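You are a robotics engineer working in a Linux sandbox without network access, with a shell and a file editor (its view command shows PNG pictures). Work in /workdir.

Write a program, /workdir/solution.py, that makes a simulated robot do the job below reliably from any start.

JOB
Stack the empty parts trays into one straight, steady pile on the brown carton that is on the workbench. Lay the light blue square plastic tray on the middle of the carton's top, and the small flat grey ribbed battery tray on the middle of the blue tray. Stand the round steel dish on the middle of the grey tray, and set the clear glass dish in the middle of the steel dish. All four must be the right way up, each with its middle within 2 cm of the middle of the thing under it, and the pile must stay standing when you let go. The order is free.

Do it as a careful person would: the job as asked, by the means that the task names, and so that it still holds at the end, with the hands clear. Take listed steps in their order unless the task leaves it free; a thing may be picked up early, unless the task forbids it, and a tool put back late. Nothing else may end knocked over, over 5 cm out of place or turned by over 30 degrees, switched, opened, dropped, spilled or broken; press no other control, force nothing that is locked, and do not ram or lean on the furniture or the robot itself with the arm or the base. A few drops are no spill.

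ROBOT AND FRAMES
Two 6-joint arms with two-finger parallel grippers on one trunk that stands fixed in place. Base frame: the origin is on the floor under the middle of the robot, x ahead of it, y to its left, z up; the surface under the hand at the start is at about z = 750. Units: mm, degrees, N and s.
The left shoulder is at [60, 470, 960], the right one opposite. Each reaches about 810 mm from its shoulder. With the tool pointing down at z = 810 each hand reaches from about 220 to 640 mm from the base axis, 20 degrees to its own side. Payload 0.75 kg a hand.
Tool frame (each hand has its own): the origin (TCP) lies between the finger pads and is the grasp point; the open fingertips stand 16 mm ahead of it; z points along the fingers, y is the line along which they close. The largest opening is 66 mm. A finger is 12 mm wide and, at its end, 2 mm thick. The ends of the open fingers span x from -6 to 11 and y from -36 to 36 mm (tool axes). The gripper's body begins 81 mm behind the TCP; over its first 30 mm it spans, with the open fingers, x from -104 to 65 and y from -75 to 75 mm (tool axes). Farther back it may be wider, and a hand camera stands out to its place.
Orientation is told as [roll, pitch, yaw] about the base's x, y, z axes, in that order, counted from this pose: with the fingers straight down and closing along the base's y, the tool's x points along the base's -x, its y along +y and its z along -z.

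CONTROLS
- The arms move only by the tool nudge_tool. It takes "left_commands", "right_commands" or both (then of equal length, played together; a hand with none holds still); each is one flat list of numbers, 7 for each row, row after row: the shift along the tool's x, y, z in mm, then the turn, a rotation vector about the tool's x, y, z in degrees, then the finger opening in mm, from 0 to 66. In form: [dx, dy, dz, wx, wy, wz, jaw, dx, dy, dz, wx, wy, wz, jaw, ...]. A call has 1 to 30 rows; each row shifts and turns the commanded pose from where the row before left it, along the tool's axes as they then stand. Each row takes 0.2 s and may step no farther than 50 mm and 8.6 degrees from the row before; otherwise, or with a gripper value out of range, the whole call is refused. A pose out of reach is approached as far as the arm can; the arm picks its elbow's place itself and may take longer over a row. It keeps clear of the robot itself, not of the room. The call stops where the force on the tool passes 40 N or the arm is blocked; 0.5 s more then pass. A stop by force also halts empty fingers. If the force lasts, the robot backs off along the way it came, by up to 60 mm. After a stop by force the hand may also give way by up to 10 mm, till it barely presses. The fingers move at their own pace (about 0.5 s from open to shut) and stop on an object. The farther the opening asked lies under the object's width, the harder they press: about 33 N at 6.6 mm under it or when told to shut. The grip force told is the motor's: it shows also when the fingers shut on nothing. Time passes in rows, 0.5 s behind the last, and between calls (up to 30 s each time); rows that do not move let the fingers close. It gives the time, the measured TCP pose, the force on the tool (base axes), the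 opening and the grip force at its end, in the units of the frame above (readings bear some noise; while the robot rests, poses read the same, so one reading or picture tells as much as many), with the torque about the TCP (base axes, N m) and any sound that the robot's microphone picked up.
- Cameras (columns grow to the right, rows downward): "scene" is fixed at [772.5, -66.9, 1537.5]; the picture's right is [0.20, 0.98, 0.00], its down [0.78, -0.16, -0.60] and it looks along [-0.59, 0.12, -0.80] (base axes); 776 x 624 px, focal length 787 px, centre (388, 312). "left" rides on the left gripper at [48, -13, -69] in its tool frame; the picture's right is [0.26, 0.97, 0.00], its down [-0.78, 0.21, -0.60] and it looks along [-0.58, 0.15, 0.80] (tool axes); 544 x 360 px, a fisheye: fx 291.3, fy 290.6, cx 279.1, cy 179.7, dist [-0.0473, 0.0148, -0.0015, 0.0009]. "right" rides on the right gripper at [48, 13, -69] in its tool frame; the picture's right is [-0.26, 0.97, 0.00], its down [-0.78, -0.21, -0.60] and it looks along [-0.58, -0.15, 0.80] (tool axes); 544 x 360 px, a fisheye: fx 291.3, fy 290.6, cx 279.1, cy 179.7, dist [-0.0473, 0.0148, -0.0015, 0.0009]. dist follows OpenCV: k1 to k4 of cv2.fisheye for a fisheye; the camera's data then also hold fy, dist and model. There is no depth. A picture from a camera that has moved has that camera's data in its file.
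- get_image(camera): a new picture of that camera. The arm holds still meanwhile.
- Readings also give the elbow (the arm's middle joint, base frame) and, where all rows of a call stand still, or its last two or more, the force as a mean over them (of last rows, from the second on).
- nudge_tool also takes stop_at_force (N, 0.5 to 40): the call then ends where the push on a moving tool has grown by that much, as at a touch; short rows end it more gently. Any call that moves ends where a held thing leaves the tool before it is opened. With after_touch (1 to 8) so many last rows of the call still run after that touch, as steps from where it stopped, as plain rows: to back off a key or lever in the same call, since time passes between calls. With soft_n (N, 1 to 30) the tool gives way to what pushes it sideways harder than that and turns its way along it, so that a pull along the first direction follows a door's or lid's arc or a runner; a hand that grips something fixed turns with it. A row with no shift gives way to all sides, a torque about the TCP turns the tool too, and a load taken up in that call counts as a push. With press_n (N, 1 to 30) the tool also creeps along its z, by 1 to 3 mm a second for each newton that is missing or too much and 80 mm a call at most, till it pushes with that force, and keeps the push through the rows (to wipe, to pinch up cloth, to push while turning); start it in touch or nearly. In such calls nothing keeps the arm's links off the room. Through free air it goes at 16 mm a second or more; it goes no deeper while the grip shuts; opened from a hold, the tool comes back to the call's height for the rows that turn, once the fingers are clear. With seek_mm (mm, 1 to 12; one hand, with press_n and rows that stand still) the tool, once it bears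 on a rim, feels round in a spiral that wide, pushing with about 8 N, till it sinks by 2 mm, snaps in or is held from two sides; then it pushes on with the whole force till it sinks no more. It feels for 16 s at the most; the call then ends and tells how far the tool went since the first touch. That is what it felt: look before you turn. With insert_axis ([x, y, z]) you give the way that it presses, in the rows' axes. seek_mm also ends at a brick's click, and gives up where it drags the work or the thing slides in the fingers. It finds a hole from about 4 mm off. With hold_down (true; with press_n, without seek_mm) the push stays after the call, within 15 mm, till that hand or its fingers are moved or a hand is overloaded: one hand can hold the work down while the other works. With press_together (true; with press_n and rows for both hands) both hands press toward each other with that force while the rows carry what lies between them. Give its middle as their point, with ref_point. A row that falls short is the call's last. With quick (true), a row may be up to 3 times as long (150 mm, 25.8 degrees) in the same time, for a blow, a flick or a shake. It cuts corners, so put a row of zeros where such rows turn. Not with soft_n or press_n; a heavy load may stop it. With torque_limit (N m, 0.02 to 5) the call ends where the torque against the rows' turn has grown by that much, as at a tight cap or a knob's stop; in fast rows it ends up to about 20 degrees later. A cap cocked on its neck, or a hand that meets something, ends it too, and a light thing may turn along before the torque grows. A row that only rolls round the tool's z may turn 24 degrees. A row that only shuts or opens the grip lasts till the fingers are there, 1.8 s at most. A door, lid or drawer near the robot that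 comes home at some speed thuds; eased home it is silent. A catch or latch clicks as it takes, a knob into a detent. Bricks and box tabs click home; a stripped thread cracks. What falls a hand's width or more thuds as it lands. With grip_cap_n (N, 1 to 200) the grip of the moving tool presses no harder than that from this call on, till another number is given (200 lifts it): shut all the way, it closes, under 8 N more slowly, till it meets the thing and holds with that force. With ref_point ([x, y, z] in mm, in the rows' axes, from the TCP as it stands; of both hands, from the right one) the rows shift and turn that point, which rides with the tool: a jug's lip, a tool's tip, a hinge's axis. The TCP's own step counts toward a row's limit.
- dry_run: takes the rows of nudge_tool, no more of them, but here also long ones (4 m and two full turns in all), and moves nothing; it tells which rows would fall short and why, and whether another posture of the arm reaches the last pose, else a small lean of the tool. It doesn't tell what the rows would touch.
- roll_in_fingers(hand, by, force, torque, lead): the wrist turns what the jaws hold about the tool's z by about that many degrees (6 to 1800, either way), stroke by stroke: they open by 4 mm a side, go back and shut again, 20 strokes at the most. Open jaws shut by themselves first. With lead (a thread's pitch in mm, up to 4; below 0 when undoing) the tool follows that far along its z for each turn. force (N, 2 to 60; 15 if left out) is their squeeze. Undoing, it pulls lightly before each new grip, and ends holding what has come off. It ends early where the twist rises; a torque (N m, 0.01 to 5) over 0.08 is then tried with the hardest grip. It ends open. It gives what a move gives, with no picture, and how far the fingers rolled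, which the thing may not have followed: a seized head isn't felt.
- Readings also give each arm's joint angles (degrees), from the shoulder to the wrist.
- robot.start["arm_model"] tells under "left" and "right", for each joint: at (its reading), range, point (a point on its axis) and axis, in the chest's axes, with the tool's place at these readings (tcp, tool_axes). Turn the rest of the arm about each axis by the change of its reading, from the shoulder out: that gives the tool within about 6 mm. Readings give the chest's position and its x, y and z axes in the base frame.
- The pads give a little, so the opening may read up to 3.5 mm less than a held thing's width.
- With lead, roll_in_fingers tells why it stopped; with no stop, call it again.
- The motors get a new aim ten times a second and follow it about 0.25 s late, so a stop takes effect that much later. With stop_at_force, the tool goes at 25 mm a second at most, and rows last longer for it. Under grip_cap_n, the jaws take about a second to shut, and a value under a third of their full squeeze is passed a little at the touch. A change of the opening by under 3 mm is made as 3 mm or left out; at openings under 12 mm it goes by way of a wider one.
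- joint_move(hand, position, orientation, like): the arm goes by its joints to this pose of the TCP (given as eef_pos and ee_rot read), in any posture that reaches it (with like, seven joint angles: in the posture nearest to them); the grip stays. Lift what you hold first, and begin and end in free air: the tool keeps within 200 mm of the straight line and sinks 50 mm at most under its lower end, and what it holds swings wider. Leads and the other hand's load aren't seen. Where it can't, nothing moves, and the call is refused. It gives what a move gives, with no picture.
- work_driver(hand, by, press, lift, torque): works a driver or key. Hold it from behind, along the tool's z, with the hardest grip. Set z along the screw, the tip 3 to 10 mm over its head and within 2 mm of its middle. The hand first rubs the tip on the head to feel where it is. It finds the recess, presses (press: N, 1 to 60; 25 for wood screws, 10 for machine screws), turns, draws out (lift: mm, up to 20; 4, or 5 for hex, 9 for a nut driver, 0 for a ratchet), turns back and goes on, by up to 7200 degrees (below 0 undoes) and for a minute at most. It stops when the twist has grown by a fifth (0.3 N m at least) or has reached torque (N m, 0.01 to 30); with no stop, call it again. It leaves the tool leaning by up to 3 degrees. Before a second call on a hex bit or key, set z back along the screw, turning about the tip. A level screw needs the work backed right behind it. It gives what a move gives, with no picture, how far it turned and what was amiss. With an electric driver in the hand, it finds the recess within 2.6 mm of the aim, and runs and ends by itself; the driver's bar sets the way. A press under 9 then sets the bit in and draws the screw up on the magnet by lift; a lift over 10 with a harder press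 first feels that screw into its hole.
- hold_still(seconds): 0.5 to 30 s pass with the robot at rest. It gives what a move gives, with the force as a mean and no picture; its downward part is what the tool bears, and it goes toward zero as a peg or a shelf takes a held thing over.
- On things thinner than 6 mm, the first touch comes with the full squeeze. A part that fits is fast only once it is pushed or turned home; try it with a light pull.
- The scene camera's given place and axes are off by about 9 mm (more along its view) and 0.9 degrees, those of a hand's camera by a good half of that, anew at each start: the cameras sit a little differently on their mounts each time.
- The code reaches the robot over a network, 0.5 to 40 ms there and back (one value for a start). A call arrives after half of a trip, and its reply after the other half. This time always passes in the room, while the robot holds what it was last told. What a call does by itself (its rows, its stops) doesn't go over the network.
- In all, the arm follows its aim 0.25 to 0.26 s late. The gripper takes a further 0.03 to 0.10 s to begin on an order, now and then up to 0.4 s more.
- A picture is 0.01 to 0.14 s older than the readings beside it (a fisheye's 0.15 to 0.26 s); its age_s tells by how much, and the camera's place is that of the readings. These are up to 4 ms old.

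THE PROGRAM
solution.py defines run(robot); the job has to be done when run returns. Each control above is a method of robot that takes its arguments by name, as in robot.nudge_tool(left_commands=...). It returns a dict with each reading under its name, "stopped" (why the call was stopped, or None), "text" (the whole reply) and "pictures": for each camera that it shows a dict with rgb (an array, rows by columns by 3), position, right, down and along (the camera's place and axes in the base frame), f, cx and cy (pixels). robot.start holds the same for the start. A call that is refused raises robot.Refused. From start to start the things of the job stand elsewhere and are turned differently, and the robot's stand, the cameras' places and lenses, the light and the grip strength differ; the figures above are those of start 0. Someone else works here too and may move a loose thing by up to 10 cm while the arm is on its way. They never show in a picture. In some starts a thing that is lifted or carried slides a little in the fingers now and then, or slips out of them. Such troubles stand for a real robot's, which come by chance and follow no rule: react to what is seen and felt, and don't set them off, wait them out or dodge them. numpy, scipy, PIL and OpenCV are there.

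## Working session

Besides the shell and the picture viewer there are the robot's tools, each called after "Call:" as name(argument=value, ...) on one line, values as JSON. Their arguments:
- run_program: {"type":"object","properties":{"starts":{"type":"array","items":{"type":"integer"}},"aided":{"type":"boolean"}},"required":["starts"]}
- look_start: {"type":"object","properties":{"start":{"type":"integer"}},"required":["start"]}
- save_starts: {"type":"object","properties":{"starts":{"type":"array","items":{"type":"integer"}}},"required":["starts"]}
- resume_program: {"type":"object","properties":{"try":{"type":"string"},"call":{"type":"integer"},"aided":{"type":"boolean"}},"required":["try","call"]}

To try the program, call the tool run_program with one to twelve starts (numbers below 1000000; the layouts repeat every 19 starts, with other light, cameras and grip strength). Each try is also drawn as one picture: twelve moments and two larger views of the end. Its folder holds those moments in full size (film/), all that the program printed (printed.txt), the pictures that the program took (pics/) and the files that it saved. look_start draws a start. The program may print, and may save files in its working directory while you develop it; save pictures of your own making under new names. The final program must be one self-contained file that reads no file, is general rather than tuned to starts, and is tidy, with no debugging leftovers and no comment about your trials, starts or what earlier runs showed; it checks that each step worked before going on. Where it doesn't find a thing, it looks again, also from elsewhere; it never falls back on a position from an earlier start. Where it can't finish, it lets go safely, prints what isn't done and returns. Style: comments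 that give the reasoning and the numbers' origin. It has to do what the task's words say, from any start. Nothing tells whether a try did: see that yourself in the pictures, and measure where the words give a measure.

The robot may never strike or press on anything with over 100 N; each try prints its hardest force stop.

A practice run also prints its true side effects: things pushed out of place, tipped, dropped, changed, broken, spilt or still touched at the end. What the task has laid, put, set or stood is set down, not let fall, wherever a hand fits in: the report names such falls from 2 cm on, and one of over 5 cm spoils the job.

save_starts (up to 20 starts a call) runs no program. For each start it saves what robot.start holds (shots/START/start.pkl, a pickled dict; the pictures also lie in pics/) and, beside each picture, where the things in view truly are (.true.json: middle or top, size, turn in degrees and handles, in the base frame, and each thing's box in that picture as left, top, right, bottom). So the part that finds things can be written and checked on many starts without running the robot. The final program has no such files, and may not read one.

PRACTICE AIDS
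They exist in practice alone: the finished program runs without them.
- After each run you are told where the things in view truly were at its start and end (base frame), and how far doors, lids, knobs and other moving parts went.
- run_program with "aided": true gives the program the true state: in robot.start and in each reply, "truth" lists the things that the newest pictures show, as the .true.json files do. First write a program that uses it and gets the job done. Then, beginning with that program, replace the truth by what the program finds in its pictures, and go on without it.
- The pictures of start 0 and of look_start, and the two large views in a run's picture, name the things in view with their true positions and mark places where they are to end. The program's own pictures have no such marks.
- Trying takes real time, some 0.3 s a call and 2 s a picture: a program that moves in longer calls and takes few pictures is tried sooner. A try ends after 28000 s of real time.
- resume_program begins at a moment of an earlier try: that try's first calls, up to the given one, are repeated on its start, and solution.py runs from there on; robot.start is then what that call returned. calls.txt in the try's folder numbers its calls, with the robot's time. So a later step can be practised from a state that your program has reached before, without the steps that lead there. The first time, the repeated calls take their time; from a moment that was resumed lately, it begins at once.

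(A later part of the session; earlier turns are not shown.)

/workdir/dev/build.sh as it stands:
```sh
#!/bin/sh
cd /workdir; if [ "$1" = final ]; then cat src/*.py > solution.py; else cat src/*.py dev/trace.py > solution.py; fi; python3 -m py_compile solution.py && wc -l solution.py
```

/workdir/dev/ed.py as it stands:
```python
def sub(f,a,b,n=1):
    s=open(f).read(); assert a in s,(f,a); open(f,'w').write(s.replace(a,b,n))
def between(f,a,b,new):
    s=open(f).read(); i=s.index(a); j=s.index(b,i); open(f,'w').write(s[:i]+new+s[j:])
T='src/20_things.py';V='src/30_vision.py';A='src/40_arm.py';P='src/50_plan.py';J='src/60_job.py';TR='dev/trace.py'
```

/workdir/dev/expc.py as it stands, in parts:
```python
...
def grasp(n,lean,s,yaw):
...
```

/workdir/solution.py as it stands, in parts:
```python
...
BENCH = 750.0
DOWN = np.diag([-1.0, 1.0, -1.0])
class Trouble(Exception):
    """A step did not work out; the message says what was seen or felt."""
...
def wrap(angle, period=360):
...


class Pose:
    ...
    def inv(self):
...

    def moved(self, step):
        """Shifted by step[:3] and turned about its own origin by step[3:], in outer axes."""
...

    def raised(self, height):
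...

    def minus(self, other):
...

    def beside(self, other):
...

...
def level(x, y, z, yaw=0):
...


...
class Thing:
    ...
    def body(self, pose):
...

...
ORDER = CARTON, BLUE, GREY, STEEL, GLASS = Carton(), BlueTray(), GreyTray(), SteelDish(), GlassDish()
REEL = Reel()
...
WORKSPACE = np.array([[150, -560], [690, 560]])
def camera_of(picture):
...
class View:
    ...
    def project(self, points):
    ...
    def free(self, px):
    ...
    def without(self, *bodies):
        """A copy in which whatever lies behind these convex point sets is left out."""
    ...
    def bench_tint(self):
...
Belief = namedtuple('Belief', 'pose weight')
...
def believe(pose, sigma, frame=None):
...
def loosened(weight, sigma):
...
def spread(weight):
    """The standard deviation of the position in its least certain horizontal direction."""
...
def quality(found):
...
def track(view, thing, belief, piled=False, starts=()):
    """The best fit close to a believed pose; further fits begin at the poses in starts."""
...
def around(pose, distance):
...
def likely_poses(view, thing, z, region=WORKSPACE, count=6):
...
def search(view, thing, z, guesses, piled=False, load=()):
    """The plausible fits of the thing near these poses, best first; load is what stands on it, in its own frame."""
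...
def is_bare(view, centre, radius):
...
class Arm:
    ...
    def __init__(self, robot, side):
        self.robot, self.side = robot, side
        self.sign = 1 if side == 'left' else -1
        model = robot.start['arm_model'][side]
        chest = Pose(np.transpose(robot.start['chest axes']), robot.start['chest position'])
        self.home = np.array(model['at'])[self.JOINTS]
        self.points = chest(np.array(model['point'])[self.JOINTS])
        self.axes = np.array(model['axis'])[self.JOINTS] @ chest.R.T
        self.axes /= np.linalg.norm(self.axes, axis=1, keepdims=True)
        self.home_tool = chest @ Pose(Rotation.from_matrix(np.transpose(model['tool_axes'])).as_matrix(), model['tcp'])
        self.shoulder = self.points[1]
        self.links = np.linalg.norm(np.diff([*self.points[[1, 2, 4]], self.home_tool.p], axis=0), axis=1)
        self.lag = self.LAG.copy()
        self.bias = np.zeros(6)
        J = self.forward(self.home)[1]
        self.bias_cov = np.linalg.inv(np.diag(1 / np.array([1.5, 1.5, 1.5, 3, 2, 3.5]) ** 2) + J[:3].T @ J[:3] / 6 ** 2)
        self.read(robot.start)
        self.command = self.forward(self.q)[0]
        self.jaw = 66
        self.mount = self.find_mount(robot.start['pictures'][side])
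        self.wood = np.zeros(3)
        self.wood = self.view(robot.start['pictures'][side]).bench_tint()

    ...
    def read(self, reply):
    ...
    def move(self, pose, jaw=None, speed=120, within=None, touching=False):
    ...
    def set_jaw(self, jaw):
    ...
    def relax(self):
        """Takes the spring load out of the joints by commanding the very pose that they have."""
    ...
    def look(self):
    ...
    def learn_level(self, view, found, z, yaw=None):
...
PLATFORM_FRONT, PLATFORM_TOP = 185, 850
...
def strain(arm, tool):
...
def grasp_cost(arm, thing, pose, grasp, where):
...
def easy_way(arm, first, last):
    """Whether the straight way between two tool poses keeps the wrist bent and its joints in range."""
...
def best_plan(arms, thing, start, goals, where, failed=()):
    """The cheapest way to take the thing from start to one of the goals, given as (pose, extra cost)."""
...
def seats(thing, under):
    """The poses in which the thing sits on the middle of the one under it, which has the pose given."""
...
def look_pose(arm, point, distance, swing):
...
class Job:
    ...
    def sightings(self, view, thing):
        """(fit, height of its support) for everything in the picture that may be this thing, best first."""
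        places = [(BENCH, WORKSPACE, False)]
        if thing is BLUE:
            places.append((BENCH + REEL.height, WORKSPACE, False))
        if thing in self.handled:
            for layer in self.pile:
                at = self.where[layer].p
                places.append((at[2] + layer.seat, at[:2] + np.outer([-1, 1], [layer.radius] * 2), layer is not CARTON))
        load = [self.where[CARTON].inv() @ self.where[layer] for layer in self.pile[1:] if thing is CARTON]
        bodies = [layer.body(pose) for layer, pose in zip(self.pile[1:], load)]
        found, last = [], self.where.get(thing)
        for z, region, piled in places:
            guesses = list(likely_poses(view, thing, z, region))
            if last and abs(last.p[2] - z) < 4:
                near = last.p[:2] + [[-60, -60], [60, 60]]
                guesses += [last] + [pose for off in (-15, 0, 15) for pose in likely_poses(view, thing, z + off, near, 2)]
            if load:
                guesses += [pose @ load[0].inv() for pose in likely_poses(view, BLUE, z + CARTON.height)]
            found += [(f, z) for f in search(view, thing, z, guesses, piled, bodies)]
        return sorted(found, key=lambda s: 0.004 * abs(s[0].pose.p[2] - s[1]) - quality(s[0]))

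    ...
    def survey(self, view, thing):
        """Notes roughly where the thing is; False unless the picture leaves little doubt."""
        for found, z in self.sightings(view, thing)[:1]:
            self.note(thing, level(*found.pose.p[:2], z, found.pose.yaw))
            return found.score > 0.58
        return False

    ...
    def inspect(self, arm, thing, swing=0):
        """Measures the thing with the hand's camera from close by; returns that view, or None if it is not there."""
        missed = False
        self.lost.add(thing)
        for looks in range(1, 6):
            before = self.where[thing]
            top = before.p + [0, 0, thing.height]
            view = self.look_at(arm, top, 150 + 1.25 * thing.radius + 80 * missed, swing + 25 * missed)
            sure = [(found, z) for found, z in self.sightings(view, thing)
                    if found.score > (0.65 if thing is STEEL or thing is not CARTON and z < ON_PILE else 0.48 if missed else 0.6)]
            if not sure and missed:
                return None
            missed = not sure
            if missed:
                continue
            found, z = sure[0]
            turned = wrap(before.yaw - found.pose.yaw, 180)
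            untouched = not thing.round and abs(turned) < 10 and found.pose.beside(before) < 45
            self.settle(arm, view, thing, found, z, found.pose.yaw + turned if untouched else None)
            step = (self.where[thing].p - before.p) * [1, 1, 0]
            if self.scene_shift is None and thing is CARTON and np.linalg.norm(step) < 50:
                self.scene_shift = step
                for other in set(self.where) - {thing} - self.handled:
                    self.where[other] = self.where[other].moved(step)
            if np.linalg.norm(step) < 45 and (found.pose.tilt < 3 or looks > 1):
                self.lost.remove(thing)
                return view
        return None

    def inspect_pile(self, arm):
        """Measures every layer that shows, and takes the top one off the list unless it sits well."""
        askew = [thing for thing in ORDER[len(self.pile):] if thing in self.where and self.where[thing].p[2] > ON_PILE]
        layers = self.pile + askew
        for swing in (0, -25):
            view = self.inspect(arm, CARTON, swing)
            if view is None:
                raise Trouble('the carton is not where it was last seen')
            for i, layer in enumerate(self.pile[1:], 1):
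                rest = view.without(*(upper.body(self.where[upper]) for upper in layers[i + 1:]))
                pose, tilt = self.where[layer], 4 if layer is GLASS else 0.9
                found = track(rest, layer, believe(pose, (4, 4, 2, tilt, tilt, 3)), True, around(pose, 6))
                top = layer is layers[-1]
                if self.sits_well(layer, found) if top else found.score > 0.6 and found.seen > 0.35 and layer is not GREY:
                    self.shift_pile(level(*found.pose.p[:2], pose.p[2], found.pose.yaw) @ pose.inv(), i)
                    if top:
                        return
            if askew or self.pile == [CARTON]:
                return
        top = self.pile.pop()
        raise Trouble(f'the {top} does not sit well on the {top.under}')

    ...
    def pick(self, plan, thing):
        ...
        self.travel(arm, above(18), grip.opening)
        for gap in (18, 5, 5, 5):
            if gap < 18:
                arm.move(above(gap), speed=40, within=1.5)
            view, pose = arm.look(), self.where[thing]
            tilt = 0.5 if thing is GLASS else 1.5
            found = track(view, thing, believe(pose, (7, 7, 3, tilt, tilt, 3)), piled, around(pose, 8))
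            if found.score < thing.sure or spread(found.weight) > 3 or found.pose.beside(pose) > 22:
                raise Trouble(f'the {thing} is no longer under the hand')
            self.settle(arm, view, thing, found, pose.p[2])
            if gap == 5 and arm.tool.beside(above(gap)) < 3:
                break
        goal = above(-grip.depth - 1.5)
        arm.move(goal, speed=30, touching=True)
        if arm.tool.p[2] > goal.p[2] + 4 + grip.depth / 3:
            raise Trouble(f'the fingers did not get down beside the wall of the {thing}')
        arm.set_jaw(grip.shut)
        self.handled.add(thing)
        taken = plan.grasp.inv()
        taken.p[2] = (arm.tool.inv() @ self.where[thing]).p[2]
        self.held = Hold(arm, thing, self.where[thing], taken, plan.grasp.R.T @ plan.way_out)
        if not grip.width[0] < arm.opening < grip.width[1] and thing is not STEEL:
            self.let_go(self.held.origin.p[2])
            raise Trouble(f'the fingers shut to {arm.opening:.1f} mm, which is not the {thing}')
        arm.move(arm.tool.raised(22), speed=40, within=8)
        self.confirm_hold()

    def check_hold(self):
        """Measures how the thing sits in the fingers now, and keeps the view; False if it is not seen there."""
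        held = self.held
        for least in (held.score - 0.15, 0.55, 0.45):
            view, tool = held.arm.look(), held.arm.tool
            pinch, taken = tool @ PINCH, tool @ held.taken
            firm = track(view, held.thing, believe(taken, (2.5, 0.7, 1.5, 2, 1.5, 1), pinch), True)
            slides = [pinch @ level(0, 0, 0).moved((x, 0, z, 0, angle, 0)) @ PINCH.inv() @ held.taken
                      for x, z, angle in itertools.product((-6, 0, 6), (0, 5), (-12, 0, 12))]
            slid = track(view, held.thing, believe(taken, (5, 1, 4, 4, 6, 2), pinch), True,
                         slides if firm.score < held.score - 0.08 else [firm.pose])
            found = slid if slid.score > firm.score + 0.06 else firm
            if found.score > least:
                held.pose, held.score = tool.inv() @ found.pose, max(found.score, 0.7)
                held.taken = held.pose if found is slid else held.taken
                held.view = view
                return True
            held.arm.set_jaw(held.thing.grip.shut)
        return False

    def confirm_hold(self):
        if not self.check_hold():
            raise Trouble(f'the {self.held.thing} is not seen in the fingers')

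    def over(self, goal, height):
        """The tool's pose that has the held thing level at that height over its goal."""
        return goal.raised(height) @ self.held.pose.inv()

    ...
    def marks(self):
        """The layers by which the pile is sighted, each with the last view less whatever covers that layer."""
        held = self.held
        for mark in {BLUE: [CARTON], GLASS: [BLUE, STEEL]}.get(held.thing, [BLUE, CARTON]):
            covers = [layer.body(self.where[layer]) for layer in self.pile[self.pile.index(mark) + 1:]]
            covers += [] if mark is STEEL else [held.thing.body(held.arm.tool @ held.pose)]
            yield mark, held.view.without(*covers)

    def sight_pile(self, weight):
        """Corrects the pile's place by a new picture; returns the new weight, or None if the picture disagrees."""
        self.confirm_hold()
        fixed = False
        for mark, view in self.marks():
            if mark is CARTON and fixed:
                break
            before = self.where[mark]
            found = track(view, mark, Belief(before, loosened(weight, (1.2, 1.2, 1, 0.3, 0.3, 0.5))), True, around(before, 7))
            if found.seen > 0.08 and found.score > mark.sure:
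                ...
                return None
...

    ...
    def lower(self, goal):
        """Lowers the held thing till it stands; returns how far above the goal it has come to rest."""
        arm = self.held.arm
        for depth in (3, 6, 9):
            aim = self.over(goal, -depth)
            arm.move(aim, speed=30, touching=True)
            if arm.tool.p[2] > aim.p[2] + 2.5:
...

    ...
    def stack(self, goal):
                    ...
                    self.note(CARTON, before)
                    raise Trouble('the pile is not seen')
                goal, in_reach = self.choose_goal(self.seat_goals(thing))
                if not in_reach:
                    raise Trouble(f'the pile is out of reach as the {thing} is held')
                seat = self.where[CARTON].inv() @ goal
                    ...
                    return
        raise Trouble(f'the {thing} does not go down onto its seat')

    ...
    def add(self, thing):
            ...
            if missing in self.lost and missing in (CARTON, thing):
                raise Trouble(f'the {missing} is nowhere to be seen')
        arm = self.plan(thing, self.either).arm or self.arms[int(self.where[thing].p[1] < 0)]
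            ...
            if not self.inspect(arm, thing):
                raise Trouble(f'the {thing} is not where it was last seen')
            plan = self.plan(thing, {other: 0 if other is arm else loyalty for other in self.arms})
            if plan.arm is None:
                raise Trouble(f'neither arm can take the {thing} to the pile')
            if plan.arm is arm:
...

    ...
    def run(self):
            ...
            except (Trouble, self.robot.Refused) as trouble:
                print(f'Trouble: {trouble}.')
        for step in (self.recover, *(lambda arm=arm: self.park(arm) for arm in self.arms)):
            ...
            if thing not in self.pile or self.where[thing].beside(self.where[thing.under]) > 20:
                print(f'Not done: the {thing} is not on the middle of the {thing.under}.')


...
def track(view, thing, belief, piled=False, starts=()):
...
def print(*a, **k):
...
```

```bash
cd /workdir && cat > src/60_job.py <<'EOF'
# ---------------------------------------------------------------------------------------------------------------------
# The job

TRIES = 8                   # for each layer: room for several mishaps and a detour over a free spot
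ON_PILE = BENCH + 45        # higher than the reel, lower than the carton
PINCH = level(3.5, 0, 12)   # where the pads bear, in the tool frame; a held thing slides and turns about this


class Hold:
    """A thing in the fingers. taken (as it was gripped or last slid) and pose (as last seen) are in the tool frame."""

    def __init__(self, arm, thing, origin, taken, way_out):
        self.arm, self.thing, self.origin, self.way_out = arm, thing, origin, way_out
        self.taken = self.pose = taken
        self.score = 0.7
        self.view = None


class Job:
    def __init__(self, robot):
        self.robot = robot
        self.arms = [Arm(robot, side) for side in ('left', 'right')]
        self.either = dict.fromkeys(self.arms, 0)
        self.where = {}             # thing -> pose where it was last seen or left
        self.pile = [CARTON]        # the layers that are in place
        self.handled = set()        # these may have been left, or have fallen, on the pile
        self.lost = set()           # these have to be searched for
        self.failed = []            # plans for the present layer that have not worked out
        self.scene_shift = None     # how far the scene camera is off from the hands' cameras
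        self.held = None
        self.tries = dict.fromkeys(ORDER, 0)

    # Moving about.

    def skyline(self):
        """The highest top on the bench; at least that of the blue tray on its reel, seen or not."""
        return max([BENCH + REEL.height + BLUE.height] + [pose.p[2] + thing.height for thing, pose in self.where.items()
                                                          if not (self.held and thing is self.held.thing)])

    def travel(self, arm, pose, jaw=None):
        """Up, across and down, 30 mm over everything: the arm may sag by 10 mm and what it holds may droop."""
        hang = arm.tool.p[2] - self.held.thing.body(arm.tool @ self.held.pose)[:, 2].min() if self.held else 20
        height = max(self.skyline() + hang + 30, min(arm.tool.p[2], pose.p[2]))
        speed = 110 if self.held else 200
        if arm.tool.beside(pose) > 25 or np.abs(pose.minus(arm.tool)[3:]).max() > 15:
            if arm.tool.p[2] < height - 5:
                arm.move(arm.tool.raised(height - arm.tool.p[2]), speed=80, within=8)
            if pose.p[2] < height - 5:
                arm.move(pose.raised(height - pose.p[2]), jaw, speed)
                speed = 80
        arm.move(pose, jaw, speed)

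    def park(self, arm):
        """To its own side, out of the way of the other arm and of the scene camera."""
        pose = Pose(DOWN, [310, 400 * arm.sign, 960])
        if arm.tool.beside(pose) > 30 and not (self.held and self.held.arm is arm):
            self.travel(arm, pose, 66)

    def look_at(self, arm, point, distance, swing=0):
        self.park(next(other for other in self.arms if other is not arm))
        self.travel(arm, look_pose(arm, np.array(point, float), distance, swing), 66)
        return arm.look()

    def arm_near(self, y):
        return self.arms[int(y < 0)]

    # Finding things.

    def scene(self):
        picture = self.robot.get_image(camera='scene')['pictures']['scene']
        view = View(picture, camera_of(picture).moved((0, 0, 0) if self.scene_shift is None else self.scene_shift))
        view.wood = view.bench_tint()
        return view

    def sightings(self, view, thing):
        """(fit, height of its support) for everything in the picture that may be this thing, best first."""
        places = [(BENCH, WORKSPACE, False)]
        if thing is BLUE:
            places.append((BENCH + REEL.height, WORKSPACE, False))
        if thing in self.handled:
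            for layer in self.pile:
                at = self.where[layer].p
                region = at[:2] + np.outer([-1, 1], [layer.radius] * 2)
                places.append((at[2] + layer.seat, region, layer is not CARTON))
        # The pile hides part of the carton, but its blue tray is easy to spot and tells where the carton is.
        load = [self.where[CARTON].inv() @ self.where[layer] for layer in self.pile[1:] if thing is CARTON]
        bodies = [layer.body(pose) for layer, pose in zip(self.pile[1:], load)]
        found, last = [], self.where.get(thing)
        for z, region, piled in places:
            guesses = list(likely_poses(view, thing, z, region))
            if last and abs(last.p[2] - z) < 4:
                # Near its last place, also allow for the camera being 15 mm higher or lower than it is thought.
                near = last.p[:2] + [[-60, -60], [60, 60]]
                guesses += [last] + [at for off in (-15, 0, 15) for at in likely_poses(view, thing, z + off, near, 2)]
            if load:
                guesses += [pose @ load[0].inv() for pose in likely_poses(view, BLUE, z + CARTON.height)]
            found += [(candidate, z) for candidate in search(view, thing, z, guesses, piled, bodies)]
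        return sorted(found, key=lambda pair: 0.004 * abs(pair[0].pose.p[2] - pair[1]) - quality(pair[0]))

    def note(self, thing, pose):
        """Keeps the pose; of the yaws that look alike it takes the one nearest to the yaw so far."""
        before = self.where.get(thing, pose)
        turned = before.yaw - pose.yaw
        pose = pose @ level(0, 0, 0, wrap(turned) - (0 if thing.round else wrap(turned, 180)))
        if thing is CARTON:
            self.shift_pile(pose @ before.inv())
        if thing is BLUE and thing not in self.handled and pose.p[2] > BENCH + 30:
            self.where[REEL] = level(*pose.p[:2], BENCH)
        self.where[thing] = pose

    def shift_pile(self, shift, lowest=0):
        self.where.update({layer: shift @ self.where[layer] for layer in self.pile[lowest:] if layer in self.where})

    def survey(self, view, thing):
        """Notes roughly where the thing is; False unless the picture leaves little doubt."""
        for found, z in self.sightings(view, thing)[:1]:
            self.note(thing, level(*found.pose.p[:2], z, found.pose.yaw))
            return found.score > 0.58
        return False

    def search_views(self):
        """The scene camera with both arms out of its way, then the hands' cameras over the bench, middle first."""
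        for arm in self.arms:
            self.park(arm)
        yield self.scene()
        for ys in ((0, 150, 300), (-150, -300), (450,), (-450,)):
            for x, y in itertools.product((320, 480), ys):
                yield self.look_at(self.arm_near(y), (x, y, BENCH), 320)

    def find(self, thing):
        """Searches till a likely place is borne out from close by. From afar, a weak score is worth a look."""
        checked = []
        for i, view in enumerate(self.search_views()):
            for found, z in self.sightings(view, thing):
                if found.score > (0.5 if i else 0.35) and all(found.pose.beside(other) > 40 for other in checked):
                    checked.append(found.pose)
                    self.note(thing, level(*found.pose.p[:2], z, found.pose.yaw))
                    if self.inspect(self.arm_near(found.pose.p[1]), thing):
                        return
        self.lost.add(thing)

    def settle(self, arm, view, thing, found, z, yaw=None):
        """Notes the thing's pose from a close view. What is known to stand level also corrects the arm's readings."""
        if z > ON_PILE:         # it may lie askew there
            self.note(thing, found.pose if found.pose.tilt > 3 else level(*found.pose.p, found.pose.yaw))
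        elif thing is GLASS:    # its rim is too faint to learn from
            self.note(thing, level(*found.pose.p[:2], z))
        else:
            self.note(thing, arm.learn_level(view, found, z, yaw))

    def inspect(self, arm, thing, swing=0):
        """Measures the thing with the hand's camera from close by; returns that view, or None if it is not there.

        If it does not show, the hand looks once more from farther off and from another side. If it shows far from
        the middle of the picture, or the camera turns out to be tilted, it is looked at afresh.
        """
        missed = False
        self.lost.add(thing)
        for looks in range(1, 6):
            before = self.where[thing]
            top = before.p + [0, 0, thing.height]
            view = self.look_at(arm, top, 150 + 1.25 * thing.radius + 80 * missed, swing + 25 * missed)
            # On the bench there are loops of cord and the like to rule out, and a bright steel rim is plain anywhere.
            # The carton and the pile's other layers are partly hidden or have less contrast.
            sure = [(found, z) for found, z in self.sightings(view, thing) if found.score > (
                0.65 if thing is STEEL or (thing is not CARTON and z < ON_PILE) else 0.48 if missed else 0.6)]
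            if not sure and missed:
                return None
            missed = not sure
            if missed:
                continue
            found, z = sure[0]
            # Of a thing that has stayed in place, the yaw is known too, and shows how the hand is truly turned.
            turned = wrap(before.yaw - found.pose.yaw, 180)
            untouched = not thing.round and abs(turned) < 10 and found.pose.beside(before) < 45
            self.settle(arm, view, thing, found, z, found.pose.yaw + turned if untouched else None)
            step = (self.where[thing].p - before.p) * [1, 1, 0]
            if self.scene_shift is None and thing is CARTON and np.linalg.norm(step) < 50:
                self.scene_shift = step
                for other in set(self.where) - {thing} - self.handled:
                    self.where[other] = self.where[other].moved(step)
            if np.linalg.norm(step) < 45 and (found.pose.tilt < 3 or looks > 1):
                self.lost.remove(thing)
                return view
        return None

    def inspect_pile(self, arm):
        """Measures every layer that shows. Unless the top one sits well from one of two sides, it is to be redone."""
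        askew = [thing for thing in ORDER[len(self.pile):] if thing in self.where and self.where[thing].p[2] > ON_PILE]
        layers = self.pile + askew
        for swing in (0, -25):
            view = self.inspect(arm, CARTON, swing)
            if view is None:
                raise Trouble('the carton is not where it was last seen')
            for i, layer in enumerate(self.pile[1:], 1):
                rest = view.without(*(upper.body(self.where[upper]) for upper in layers[i + 1:]))
                pose, tilt = self.where[layer], 4 if layer is GLASS else 0.9
                found = track(rest, layer, believe(pose, (4, 4, 2, tilt, tilt, 3)), True, around(pose, 6))
                # Of a covered grey tray only the corners show, which is too little to go by.
                top, plain = layer is layers[-1], found.score > 0.6 and found.seen > 0.35 and layer is not GREY
                if self.sits_well(layer, found) if top else plain:
                    self.shift_pile(level(*found.pose.p[:2], pose.p[2], found.pose.yaw) @ pose.inv(), i)
                    if top:
                        return
            if askew or self.pile == [CARTON]:
                return
        top = self.pile.pop()
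        raise Trouble(f'the {top} does not sit well on the {top.under}')

    def sits_well(self, thing, found):
        """Within half of the 20 mm allowed, at its height, and level; the glass may lean a little in the steel's flare.

        Since each new grip is a risk too, 16 mm will do from the third try on.
        """
        under = self.where[thing.under]
        slack = 1 if self.tries[thing] < 3 else 1.6
        off, high = found.pose.beside(under), found.pose.p[2] - under.p[2] - thing.under.seat
        return (found.score > 0.45 and off < 10 * slack and abs(high) < 5 * slack
                and found.pose.tilt < (8 if thing is GLASS else 4.5) * slack)

    # Planning.

    def seat_goals(self, thing):
        """The thing's seats with their costs. The blue tray's yaw fixes that of the grey one, so it also bears the
        cost of bringing that; and it had best lie square with the carton, as every sixth seat does."""
        goals = seats(thing, self.where[thing.under])
        if thing is not BLUE or GREY not in self.where:
            return [(goal, 0) for goal in goals]
        onward = [best_plan(self.either, GREY, self.where[GREY], [(seat, 0) for seat in seats(GREY, goal)], self.where)
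                  for goal in goals[:12]]   # the other twelve look the same
        return [(goal, min(onward[i % 12].cost, 9) + 1.5 * (i % 6 > 0)) for i, goal in enumerate(goals)]

    def free_spots(self, thing, near):
        """Places on the bench with room for the thing and a finger, nearest first."""
        view = self.scene()
        spots = [np.array([x, y, BENCH]) for x in range(250, 560, 20) for y in range(-400, 401, 20)]
        taken = []
        for spot in sorted(spots, key=lambda spot: np.linalg.norm(spot[:2] - near)):
            if (all(np.linalg.norm(spot - other) > 50 for other in taken)
                    and all(other.gap(at.raised(BENCH - at.p[2]), [spot])[0] > thing.radius + 25
                            for other, at in self.where.items() if other is not thing)
                    and is_bare(view, spot, thing.radius + 15)):
                taken.append(spot)
                yield spot

    def plan(self, thing, arms):
        """Straight to the pile, unless that takes both a stretched arm and a steep lean (together a cost of 6.5).

        Then it may be better to go by way of a free spot in front of the robot, where either arm can take over.
        """
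        start, goals = self.where[thing], self.seat_goals(thing)
        direct = best_plan(arms, thing, start, goals, self.where, self.failed)
        if direct.cost - min(extra for _, extra in goals) < 6.5:
            return direct
        stops = []
        for spot in itertools.islice(self.free_spots(thing, (330, 0)), 4):
            for yaw in range(0, 180, 180 if thing.round else 30):
                onward = best_plan(self.either, thing, level(*spot, yaw), goals, self.where).cost
                if onward < direct.cost - 2:
                    stops += [(level(*spot, yaw + more), onward) for more in range(0, 360, 30 if thing.round else 180)]
        detour = best_plan(arms, thing, start, stops, self.where, self.failed)
        return detour if detour.cost < direct.cost + 2 else direct

    # Taking and holding.

    def pick(self, plan, thing):
        """Steers the fingertips by sight to 5 mm over the wall, goes down astride it, pinches it and lifts."""
        arm, grip = plan.arm, thing.grip
        piled = self.where[thing].p[2] > ON_PILE

        def above(gap):
            pose = self.where[thing]
            return (pose @ plan.grasp).moved(pose.R @ plan.way_out * (grip.depth + gap))

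        self.travel(arm, above(18), grip.opening)
        for gap in (18, 5, 5, 5):
            if gap < 18:
                arm.move(above(gap), speed=40, within=1.5)
            view, pose = arm.look(), self.where[thing]
            tilt = 0.5 if thing is GLASS else 1.5
            found = track(view, thing, believe(pose, (7, 7, 3, tilt, tilt, 3)), piled, around(pose, 8))
            if found.score < thing.sure or spread(found.weight) > 3 or found.pose.beside(pose) > 22:
                raise Trouble(f'the {thing} is no longer under the hand')
            self.settle(arm, view, thing, found, pose.p[2])
            if gap == 5 and arm.tool.beside(above(gap)) < 3:
                break
        # The aim lies 1.5 mm deep, because friction lets the arm stop short by about that much.
        goal = above(-grip.depth - 1.5)
        arm.move(goal, speed=30, touching=True)
        if arm.tool.p[2] > goal.p[2] + 4 + grip.depth / 3:
            raise Trouble(f'the fingers did not get down beside the wall of the {thing}')
        arm.set_jaw(grip.shut)
        self.handled.add(thing)
        # The jaws centre the thing between them, but how deep they have it is as it came out.
        taken = plan.grasp.inv()
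        taken.p[2] = (arm.tool.inv() @ self.where[thing]).p[2]
        self.held = Hold(arm, thing, self.where[thing], taken, plan.grasp.R.T @ plan.way_out)
        # The steel is too thin to be told from nothing for certain; there the picture after the lift decides alone.
        if not grip.width[0] < arm.opening < grip.width[1] and thing is not STEEL:
            self.let_go(self.held.origin.p[2])
            raise Trouble(f'the fingers shut to {arm.opening:.1f} mm, which is not the {thing}')
        arm.move(arm.tool.raised(22), speed=40, within=8)
        self.confirm_hold()

    def check_hold(self):
        """Measures how the thing sits in the fingers now, and keeps the view; False if it is not seen there.

        It is taken to sit as it was gripped unless the picture clearly fits better if it has slid, which it can do
        along the pads (x and z) and about the line of closing (y). A poor fit may come from its moving just then,
        so the hand waits and looks again, and is content with less each time.
        """
        held = self.held
        for least in (held.score - 0.15, 0.55, 0.45):
            view, tool = held.arm.look(), held.arm.tool
            pinch, taken = tool @ PINCH, tool @ held.taken
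            firm = track(view, held.thing, believe(taken, (2.5, 0.7, 1.5, 2, 1.5, 1), pinch), True)
            slides = [pinch @ level(0, 0, 0).moved((x, 0, z, 0, angle, 0)) @ PINCH.inv() @ held.taken
                      for x, z, angle in itertools.product((-6, 0, 6), (0, 5), (-12, 0, 12))]
            slid = track(view, held.thing, believe(taken, (5, 1, 4, 4, 6, 2), pinch), True,
                         slides if firm.score < held.score - 0.08 else [firm.pose])
            found = slid if slid.score > firm.score + 0.06 else firm
            if found.score > least:
                held.pose, held.score = tool.inv() @ found.pose, max(found.score, 0.7)
                held.taken = held.pose if found is slid else held.taken
                held.view = view
                return True
            held.arm.set_jaw(held.thing.grip.shut)
        return False

    def confirm_hold(self):
        if not self.check_hold():
            raise Trouble(f'the {self.held.thing} is not seen in the fingers')

    def over(self, goal, height):
        """The tool's pose that has the held thing level at that height over its goal."""
        return goal.raised(height) @ self.held.pose.inv()

    def choose_goal(self, goals):
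        """The goal that is most comfortable with the present grasp, and whether it is in reach (else the first)."""
        arm, thing = self.held.arm, self.held.thing
        costs = [grasp_cost(arm, thing, goal, self.held.pose.inv(), self.where) + extra
                 if easy_way(arm, arm.tool, self.over(goal, 0)) else np.inf for goal, extra in goals]
        return goals[np.argmin(costs)][0], min(costs) < np.inf

    # Setting down.

    def marks(self):
        """The layers by which the pile is sighted, each with the last view less whatever covers that layer."""
        held = self.held
        for mark in {BLUE: [CARTON], GLASS: [BLUE, STEEL]}.get(held.thing, [BLUE, CARTON]):
            covers = [layer.body(self.where[layer]) for layer in self.pile[self.pile.index(mark) + 1:]]
            if mark is not STEEL:   # that is seen through the glass
                covers.append(held.thing.body(held.arm.tool @ held.pose))
            yield mark, held.view.without(*covers)

    def sight_pile(self, weight):
        """Corrects the pile's place by a new picture; returns the new weight, or None if the picture disagrees.

        The pictures on the way down add up, since one alone may show the pile's edges in only one direction.
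        Between them the readings drift by about a millimetre.
        """
        self.confirm_hold()
        fixed = False
        for mark, view in self.marks():
            if mark is CARTON and fixed:
                break
            before = self.where[mark]
            belief = Belief(before, loosened(weight, (1.2, 1.2, 1, 0.3, 0.3, 0.5)))
            found = track(view, mark, belief, True, around(before, 7))
            if found.seen > 0.08 and found.score > mark.sure:
                self.shift_pile(level(*found.pose.p[:2], before.p[2], found.pose.yaw) @ before.inv())
                weight, fixed = found.weight, spread(found.weight) < 2
            elif found.seen > 0.08 and not fixed:
                return None
        return weight

    def vantage(self, goal):
        """A tool pose 50 mm over the goal, but so far aside that the held thing leaves the pile's edges in view."""
        arm, thing = self.held.arm, self.held.thing
        mark = CARTON if thing is BLUE else BLUE
        blind = self.held.view.without(thing.body(self.held.view.camera @ arm.mount.inv() @ self.held.pose))

        def shown(pile):
            """The share of the edges in view that runs in the direction in which there are fewest."""
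            along = mark.top[blind.free(blind.project(pile(mark.top[:, :3]))), 3:5]
            return np.linalg.eigvalsh(along.T @ along)[0] / len(mark.top)

        def worth(offset):
            """Half a side in each direction is enough, even if the pile is 10 mm off; then near and easy is best."""
            tool = self.over(goal.moved(offset), 50)
            blind.camera = tool @ arm.mount
            least = min(shown(pile) for pile in around(self.where[mark], 10))
            return min(least, 0.12) - np.linalg.norm(offset) / 2000 - min(strain(arm, tool), 20) / 200

        offsets = [(r * np.cos(a), r * np.sin(a), 0) for r in (0, 25, 50, 75) for a in np.radians(range(0, 360, 30))
                   if goal.p[0] + r * np.cos(a) - thing.radius > PLATFORM_FRONT + 15]
        return self.over(goal.moved(max(offsets, key=worth, default=(0, 0, 0))), 50)

    def line_up(self, seat, weight, confirmed):
        """Brings the held thing to 6 mm over the rim below it; False if a picture on the way shows the pile elsewhere.

        seat is in the carton's frame. Once the pile has twice been sighted in the same place (confirmed), a poor
        picture from close over it is put down to the hand's shadow.
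        """
        arm, thing = self.held.arm, self.held.thing
        rim = thing.under.height - thing.under.seat
        for gap in (25, 6, 6, 6, 6):
            close = gap == 6
            arm.move(self.over(self.where[CARTON] @ seat, rim + gap), speed=40 if close else 60,
                     within=1.5 if close else 4)
            sighted = self.sight_pile(weight)
            if sighted is None and not confirmed:
                return False
            weight = weight if sighted is None else sighted
            # What has to go in between walls has 6 mm of room at the least; a third of that is used.
            error = (arm.tool @ self.held.pose).minus(self.where[CARTON] @ seat)
            if close and np.hypot(*error[:2]) < (2 if rim else 3) and np.abs(error[3:]).max() < 3:
                break
        return True

    def lower(self, goal):
        """Lowers the held thing till it stands; returns how far above the goal it has come to rest.

        The force reading is too coarse to feel that, but the arm stays behind its aim. The arm is soft (0.7 N a
        millimetre), so even the deepest aim presses with only some newtons.
        """
        arm = self.held.arm
        for depth in (3, 6, 9):
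            aim = self.over(goal, -depth)
            arm.move(aim, speed=30, touching=True)
            if arm.tool.p[2] > aim.p[2] + 2.5:
                break
        self.check_hold()
        return (arm.tool @ self.held.pose).p[2] - goal.p[2]

    def let_go(self, z):
        """Opens just enough, and draws the fingers out along the wall; between the ribs there is the least room."""
        arm, thing, way_out = self.held.arm, self.held.thing, self.held.way_out
        pose = arm.tool @ self.held.pose
        self.where[thing], self.held = level(*pose.p[:2], z, pose.yaw), None
        arm.relax()
        arm.set_jaw(arm.opening + 6 if thing is GREY else thing.grip.opening - 4)
        arm.move(arm.tool.moved(arm.tool.R @ way_out * (thing.grip.depth + 20)), speed=40)

    def stack(self, goal):
        """Sets the held thing on the pile, which may have been moved since it was last seen."""
        arm, thing = self.held.arm, self.held.thing
        seat, last_seen = self.where[CARTON].inv() @ goal, None
        for _ in range(5):
            before = self.where[CARTON]
            self.travel(arm, self.vantage(before @ seat))
            weight = self.sight_pile(believe(before, (7, 7, 2, 1, 1, 2)).weight)
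            if weight is None or spread(weight) > 4 or self.where[CARTON].beside(before) > 22:
                # It is not there: go back the way that the thing came, so that the scene camera can see the pile.
                self.note(CARTON, before)
                self.travel(arm, self.over(self.held.origin, self.skyline() + 50 - self.held.origin.p[2]))
                if not self.survey(self.scene(), CARTON):
                    self.note(CARTON, before)
                    raise Trouble('the pile is not seen')
                goal, in_reach = self.choose_goal(self.seat_goals(thing))
                if not in_reach:
                    raise Trouble(f'the pile is out of reach as the {thing} is held')
                seat = self.where[CARTON].inv() @ goal
                continue
            confirmed, last_seen = last_seen and self.where[CARTON].beside(last_seen) < 4, self.where[CARTON]
            if self.line_up(seat, weight, confirmed):
                # Heights are seen to about 3 mm. A grey tray caught on the blue one's wall is only 5.5 mm too high.
                goal = self.where[CARTON] @ seat
                if -6 < self.lower(goal) < (4 if thing is GREY else 6.5):
                    self.let_go(goal.p[2])
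                    self.pile.append(thing)
                    return
        raise Trouble(f'the {thing} does not go down onto its seat')

    def set_aside(self, goal):
        """Sets the held thing down at goal, or on the bench if the support that was there has gone."""
        self.travel(self.held.arm, self.over(goal, 20))
        self.check_hold()
        if self.lower(goal) < -6:
            goal = level(*goal.p[:2], BENCH, goal.yaw)
            self.lower(goal)
        self.let_go(goal.p[2])

    def free_hand(self):
        """What a hand still holds goes back where it came from, or to a free spot if the pile stands there."""
        if not self.held:
            return
        thing, origin = self.held.thing, self.held.origin
        if self.held.arm.opening < thing.grip.width[0]:     # it has slipped out
            self.held = None
            self.lost.add(thing)
            return
        goals = [(origin, 100)]     # so costly that any free spot in reach comes first
        if CARTON.gap(self.where[CARTON], thing.body(origin)).min() < 5:
            goals += [(level(*spot, yaw), 0) for spot in itertools.islice(self.free_spots(thing, origin.p[:2]), 6)
                      for yaw in range(0, 360, 30)]
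        self.set_aside(self.choose_goal(goals)[0])

    # The whole.

    def add(self, thing):
        """One try at the next layer, from whatever state the last one has left."""
        self.tries[thing] += 1
        self.free_hand()
        for missing in [other for other in ORDER if other in self.lost]:
            self.find(missing)
            if missing in self.lost and missing in (CARTON, thing):
                raise Trouble(f'the {missing} is nowhere to be seen')
        # The arm that carries has to see both the pile and the thing itself, since each arm has its own errors. If
        # the close look speaks clearly for the other arm, that takes over, once.
        arm = self.plan(thing, self.either).arm or self.arm_near(self.where[thing].p[1])
        for loyalty in (1.5, np.inf):
            self.inspect_pile(arm)
            if not self.inspect(arm, thing):
                raise Trouble(f'the {thing} is not where it was last seen')
            plan = self.plan(thing, {other: 0 if other is arm else loyalty for other in self.arms})
            if plan.arm is None:
                raise Trouble(f'neither arm can take the {thing} to the pile')
            if plan.arm is arm:
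                break
            arm = plan.arm
        self.failed.append(plan)    # till it has worked
        self.pick(plan, thing)
        if plan.goal.p[2] < ON_PILE:
            self.set_aside(plan.goal)
        else:
            self.stack(plan.goal)
            self.inspect_pile(arm)
        self.failed = []

    def attempt(self, step, *arguments):
        try:
            step(*arguments)
        except (Trouble, self.robot.Refused) as trouble:
            print(f'Trouble: {trouble}.')

    def run(self):
        for arm in self.arms:
            self.attempt(self.park, arm)
        view = self.scene()
        self.lost = {thing for thing in ORDER if not self.survey(view, thing)}
        while len(self.pile) < len(ORDER) and self.tries[ORDER[len(self.pile)]] < TRIES:
            self.attempt(self.add, ORDER[len(self.pile)])
        for _ in range(3):          # nothing is held by now, unless the last try has failed
            self.attempt(self.free_hand)
        for arm in self.arms:
            self.attempt(self.park, arm)
        for thing in ORDER[1:]:
            if thing not in self.pile or self.where[thing].beside(self.where[thing.under]) > 20:
                print(f'Not done: the {thing} is not on the middle of the {thing.under}.')


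def run(robot):
    Job(robot).run()
EOF
sh dev/build.sh final; awk 'length>120{print FILENAME": "FNR": "length}' solution.py; python3 -m pyflakes solution.py 2>&1 | head; python3 - <<'EOF'
# compare code (without comments/docstrings) with the previous version
import ast,glob,difflib
def code(d):
    t=ast.parse(''.join(open(f).read() for f in sorted(glob.glob(d+'/*.py'))))
    for n in ast.walk(t):
        if isinstance(n,(ast.Module,ast.ClassDef,ast.FunctionDef)) and ast.get_docstring(n): n.body=n.body[1:] or [ast.Pass()]
    return ast.unparse(t).split('\n')
for l in difflib.unified_diff(code('/workdir/old/src_v5'),code('/workdir/src'),n=0,lineterm=''):
    if not l.startswith('@@'): print(l[0],l[1:].strip()[:170])
EOF
```

```text
1355 solution.py
python3.13: No module named pyflakes
- --
+ ++
- Grip = namedtuple('Grip', 'walls back slope tip depth opening shut width')
+ Grip = namedtuple('Grip', ['walls', 'back', 'slope', 'tip', 'depth', 'opening', 'shut', 'width'])
- grip = Grip({0: 43, 90: 50, 180: 43, 270: 50}, 0, 0, 10.5, 5, 22, 0, (1.2, 6))
+ grip = Grip(walls={0: 43, 90: 50, 180: 43, 270: 50}, back=0, slope=0, tip=10.5, depth=5, opening=22, shut=0, width=(1.2, 6))
- grip = Grip({0: 0, 180: 0}, 15, 0, 5, 5, 60, 30, (38, 45))
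+ grip = Grip(walls={0: 0, 180: 0}, back=15, slope=0, tip=5, depth=5, opening=60, shut=30, width=(38, 45))
- grip = Grip({yaw: 42.5 for yaw in range(0, 360, 15)}, 0, 18.5, 10, 15, 26, 0, (0.25, 5))
+ grip = Grip(walls=dict.fromkeys(range(0, 360, 15), 42.5), back=0, slope=18.5, tip=10, depth=15, opening=26, shut=0, width=(0.25, 5))
- grip = Grip({yaw: 40.5 for yaw in range(0, 360, 15)}, 0, 2, 19, 13, 26, 0, (1, 6))
+ grip = Grip(walls=dict.fromkeys(range(0, 360, 15), 40.5), back=0, slope=2, tip=19, depth=13, opening=26, shut=0, width=(1, 6))
+ BLUE.under, GREY.under, STEEL.under, GLASS.under = ORDER[:-1]
- for lower, upper in zip(ORDER, ORDER[1:]):
- upper.under = lower
- G = np.block([[frame.R, np.radians(np.cross(frame.R.T, pose.p - frame.p)).T], [np.zeros((3, 3)), frame.R]]) * sigma
+ levers = np.radians(np.cross(frame.R.T, pose.p - frame.p)).T
+ G = np.block([[frame.R, levers], [np.zeros((3, 3)), frame.R]]) * sigma
- spread = np.hypot(part * reach, slack / 2)
- w = strength ** 2 * np.exp(-0.5 * ((where - (J @ step)[:, None]) / spread[:, None]) ** 2)
+ window = np.hypot(part * reach, slack / 2)
+ w = strength ** 2 * np.exp(-0.5 * ((where - (J @ step)[:, None]) / window[:, None]) ** 2)
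- fits += filter(plausible, (attempt(pose, 10) for pose in (best, *around(best, 7), best.moved(ray), best.moved(-ray))))
+ again = (best, *around(best, 7), best.moved(ray), best.moved(-ray))
+ fits += filter(plausible, (attempt(pose, 10) for pose in again))
- self.bias_cov = np.linalg.inv(np.diag(1 / np.array([1.5, 1.5, 1.5, 3, 2, 3.5]) ** 2) + J[:3].T @ J[:3] / 6 ** 2)
+ self.bias_cov = np.linalg.inv(np.diag(np.array([1.5, 1.5, 1.5, 3, 2, 3.5]) ** (-2)) + J[:3].T @ J[:3] / 6 ** 2)
- raise Trouble(f"the {self.side} arm was stopped: {reply['stopped']}")
+ raise Trouble(f"the {self.side} arm's move ended early ({reply['stopped']})")
- return max(fits, key=lambda f: f.score).pose.inv() @ told
+ return max(fits, key=lambda found: found.score).pose.inv() @ told
- return all((wrist_is_free(*arm.posture(first.moved(part * last.minus(first)))[1:]) for part in (0.2, 0.4, 0.6, 0.8)))
+ way = last.minus(first)
+ return all((wrist_is_free(*arm.posture(first.moved(part * way))[1:]) for part in (0.2, 0.4, 0.6, 0.8)))
- return max([BENCH + 54] + [pose.p[2] + thing.height for thing, pose in self.where.items() if not (self.held and thing is self.held.thing)])
+ return max([BENCH + REEL.height + BLUE.height] + [pose.p[2] + thing.height for thing, pose in self.where.items() if not (self.held and thing is self.held.thing)])
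- if arm.tool.beside(pose) > 30:
+ if arm.tool.beside(pose) > 30 and (not (self.held and self.held.arm is arm)):
+ def arm_near(self, y):
+ return self.arms[int(y < 0)]
+ 
- view = View(picture, camera_of(picture).moved(self.scene_shift if self.scene_shift is not None else (0, 0, 0)))
+ view = View(picture, camera_of(picture).moved((0, 0, 0) if self.scene_shift is None else self.scene_shift))
- places.append((at[2] + layer.seat, at[:2] + np.outer([-1, 1], [layer.radius] * 2), layer is not CARTON))
+ region = at[:2] + np.outer([-1, 1], [layer.radius] * 2)
+ places.append((at[2] + layer.seat, region, layer is not CARTON))
- guesses += [last] + [pose for off in (-15, 0, 15) for pose in likely_poses(view, thing, z + off, near, 2)]
+ guesses += [last] + [at for off in (-15, 0, 15) for at in likely_poses(view, thing, z + off, near, 2)]
- found += [(f, z) for f in search(view, thing, z, guesses, piled, bodies)]
- return sorted(found, key=lambda s: 0.004 * abs(s[0].pose.p[2] - s[1]) - quality(s[0]))
+ found += [(candidate, z) for candidate in search(view, thing, z, guesses, piled, bodies)]
+ return sorted(found, key=lambda pair: 0.004 * abs(pair[0].pose.p[2] - pair[1]) - quality(pair[0]))
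- pose = pose @ level(0, 0, 0, wrap(before.yaw - pose.yaw) - (0 if thing.round else wrap(before.yaw - pose.yaw, 180)))
+ turned = before.yaw - pose.yaw
+ pose = pose @ level(0, 0, 0, wrap(turned) - (0 if thing.round else wrap(turned, 180)))
- yield self.look_at(self.arms[y < 0], (x, y, BENCH), 320)
+ yield self.look_at(self.arm_near(y), (x, y, BENCH), 320)
- if self.inspect(self.arms[int(found.pose.p[1] < 0)], thing):
+ if self.inspect(self.arm_near(found.pose.p[1]), thing):
- top = layer is layers[-1]
- if self.sits_well(layer, found) if top else found.score > 0.6 and found.seen > 0.35 and (layer is not GREY):
+ top, plain = (layer is layers[-1], found.score > 0.6 and found.seen > 0.35 and (layer is not GREY))
+ if self.sits_well(layer, found) if top else plain:
- onward = [best_plan(self.either, GREY, self.where[GREY], [(seat, 0) for seat in seats(GREY, goal)], self.where).cost for goal in goals[:12]]
- return [(goal, min(cost, 9) + 1.5 * (i % 6 > 0)) for i, (goal, cost) in enumerate(zip(goals, 2 * onward))]
+ onward = [best_plan(self.either, GREY, self.where[GREY], [(seat, 0) for seat in seats(GREY, goal)], self.where) for goal in goals[:12]]
+ return [(goal, min(onward[i % 12].cost, 9) + 1.5 * (i % 6 > 0)) for i, goal in enumerate(goals)]
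- relay = best_plan(arms, thing, start, stops, self.where, self.failed)
- return relay if relay.cost < direct.cost + 2 else direct
+ detour = best_plan(arms, thing, start, stops, self.where, self.failed)
+ return detour if detour.cost < direct.cost + 2 else direct
- covers += [] if mark is STEEL else [held.thing.body(held.arm.tool @ held.pose)]
+ if mark is not STEEL:
+ covers.append(held.thing.body(held.arm.tool @ held.pose))
- found = track(view, mark, Belief(before, loosened(weight, (1.2, 1.2, 1, 0.3, 0.3, 0.5))), True, around(before, 7))
+ belief = Belief(before, loosened(weight, (1.2, 1.2, 1, 0.3, 0.3, 0.5)))
+ found = track(view, mark, belief, True, around(before, 7))
- mark, pose = (CARTON, self.where[CARTON]) if thing is BLUE else (BLUE, self.where[BLUE])
+ mark = CARTON if thing is BLUE else BLUE
- least = min((shown(pile) for pile in around(pose, 10)))
+ least = min((shown(pile) for pile in around(self.where[mark], 10)))
- arm.move(self.over(self.where[CARTON] @ seat, rim + gap), speed=60 if gap > 6 else 40, within=1.5 if gap == 6 else 4)
+ close = gap == 6
+ arm.move(self.over(self.where[CARTON] @ seat, rim + gap), speed=40 if close else 60, within=1.5 if close else 4)
- if gap == 6 and np.hypot(*error[:2]) < (2 if rim else 3) and (np.abs(error[3:]).max() < 3):
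+ if close and np.hypot(*error[:2]) < (2 if rim else 3) and (np.abs(error[3:]).max() < 3):
+ def free_hand(self):
+ if not self.held:
+ return
+ thing, origin = (self.held.thing, self.held.origin)
+ if self.held.arm.opening < thing.grip.width[0]:
+ self.held = None
+ self.lost.add(thing)
+ return
+ goals = [(origin, 100)]
+ if CARTON.gap(self.where[CARTON], thing.body(origin)).min() < 5:
+ goals += [(level(*spot, yaw), 0) for spot in itertools.islice(self.free_spots(thing, origin.p[:2]), 6) for yaw in range(0, 360, 30)]
+ self.set_aside(self.choose_goal(goals)[0])
+ 
+ self.tries[thing] += 1
+ self.free_hand()
- arm = self.plan(thing, self.either).arm or self.arms[int(self.where[thing].p[1] < 0)]
+ arm = self.plan(thing, self.either).arm or self.arm_near(self.where[thing].p[1])
- if plan.goal.p[2] == BENCH:
+ if plan.goal.p[2] < ON_PILE:
- def recover(self):
- if not self.held:
- return
- thing, origin = (self.held.thing, self.held.origin)
- if self.held.arm.opening < thing.grip.width[0]:
- self.held = None
- self.lost.add(thing)
- return
- goals = [(origin, 100)]
- if CARTON.gap(self.where[CARTON], thing.body(origin)).min() < 5:
- goals += [(level(*spot, yaw), 0) for spot in itertools.islice(self.free_spots(thing, origin.p[:2]), 6) for yaw in range(0, 360, 30)]
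- self.set_aside(self.choose_goal(goals)[0])
+ def attempt(self, step, *arguments):
+ try:
+ step(*arguments)
+ except (Trouble, self.robot.Refused) as trouble:
+ print(f'Trouble: {trouble}.')
- self.park(arm)
+ self.attempt(self.park, arm)
- while len(self.pile) < len(ORDER):
- thing = ORDER[len(self.pile)]
- self.tries[thing] += 1
- if self.tries[thing] > TRIES:
- break
- try:
- self.recover()
- self.add(thing)
- except (Trouble, self.robot.Refused) as trouble:
- print(f'Trouble: {trouble}.')
- for step in (self.recover, *(lambda arm=arm: self.park(arm) for arm in self.arms)):
- try:
- step()
- except (Trouble, self.robot.Refused) as trouble:
- print(f'Trouble: {trouble}.')
+ while len(self.pile) < len(ORDER) and self.tries[ORDER[len(self.pile)]] < TRIES:
+ self.attempt(self.add, ORDER[len(self.pile)])
+ for _ in range(3):
+ self.attempt(self.free_hand)
+ for arm in self.arms:
+ self.attempt(self.park, arm)
```

```bash
cd /workdir && python3 - <<'EOF'
exec(open('/workdir/dev/ed.py').read())
sub(J,"""            view = self.inspect(arm, CARTON, swing)
            if view is None:
                raise Trouble('the carton is not where it was last seen')""","""            view = self.inspect(arm, CARTON, swing) or self.find(CARTON) and self.inspect(arm, CARTON, swing)
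            if not view:
                raise Trouble('the pile cannot be checked, as the carton is not seen')""")
sub(J,"""                        return
        self.lost.add(thing)
""","""                        return True
        self.lost.add(thing)
        return False
""")
sub(J,"""            self.find(missing)
            if missing in self.lost and missing in (CARTON, thing):""","""            if not self.find(missing) and missing in (CARTON, thing):""")
EOF
sh dev/build.sh final; awk 'length>120{print FILENAME": "FNR": "length}' solution.py
```

```text
1355 solution.py
```

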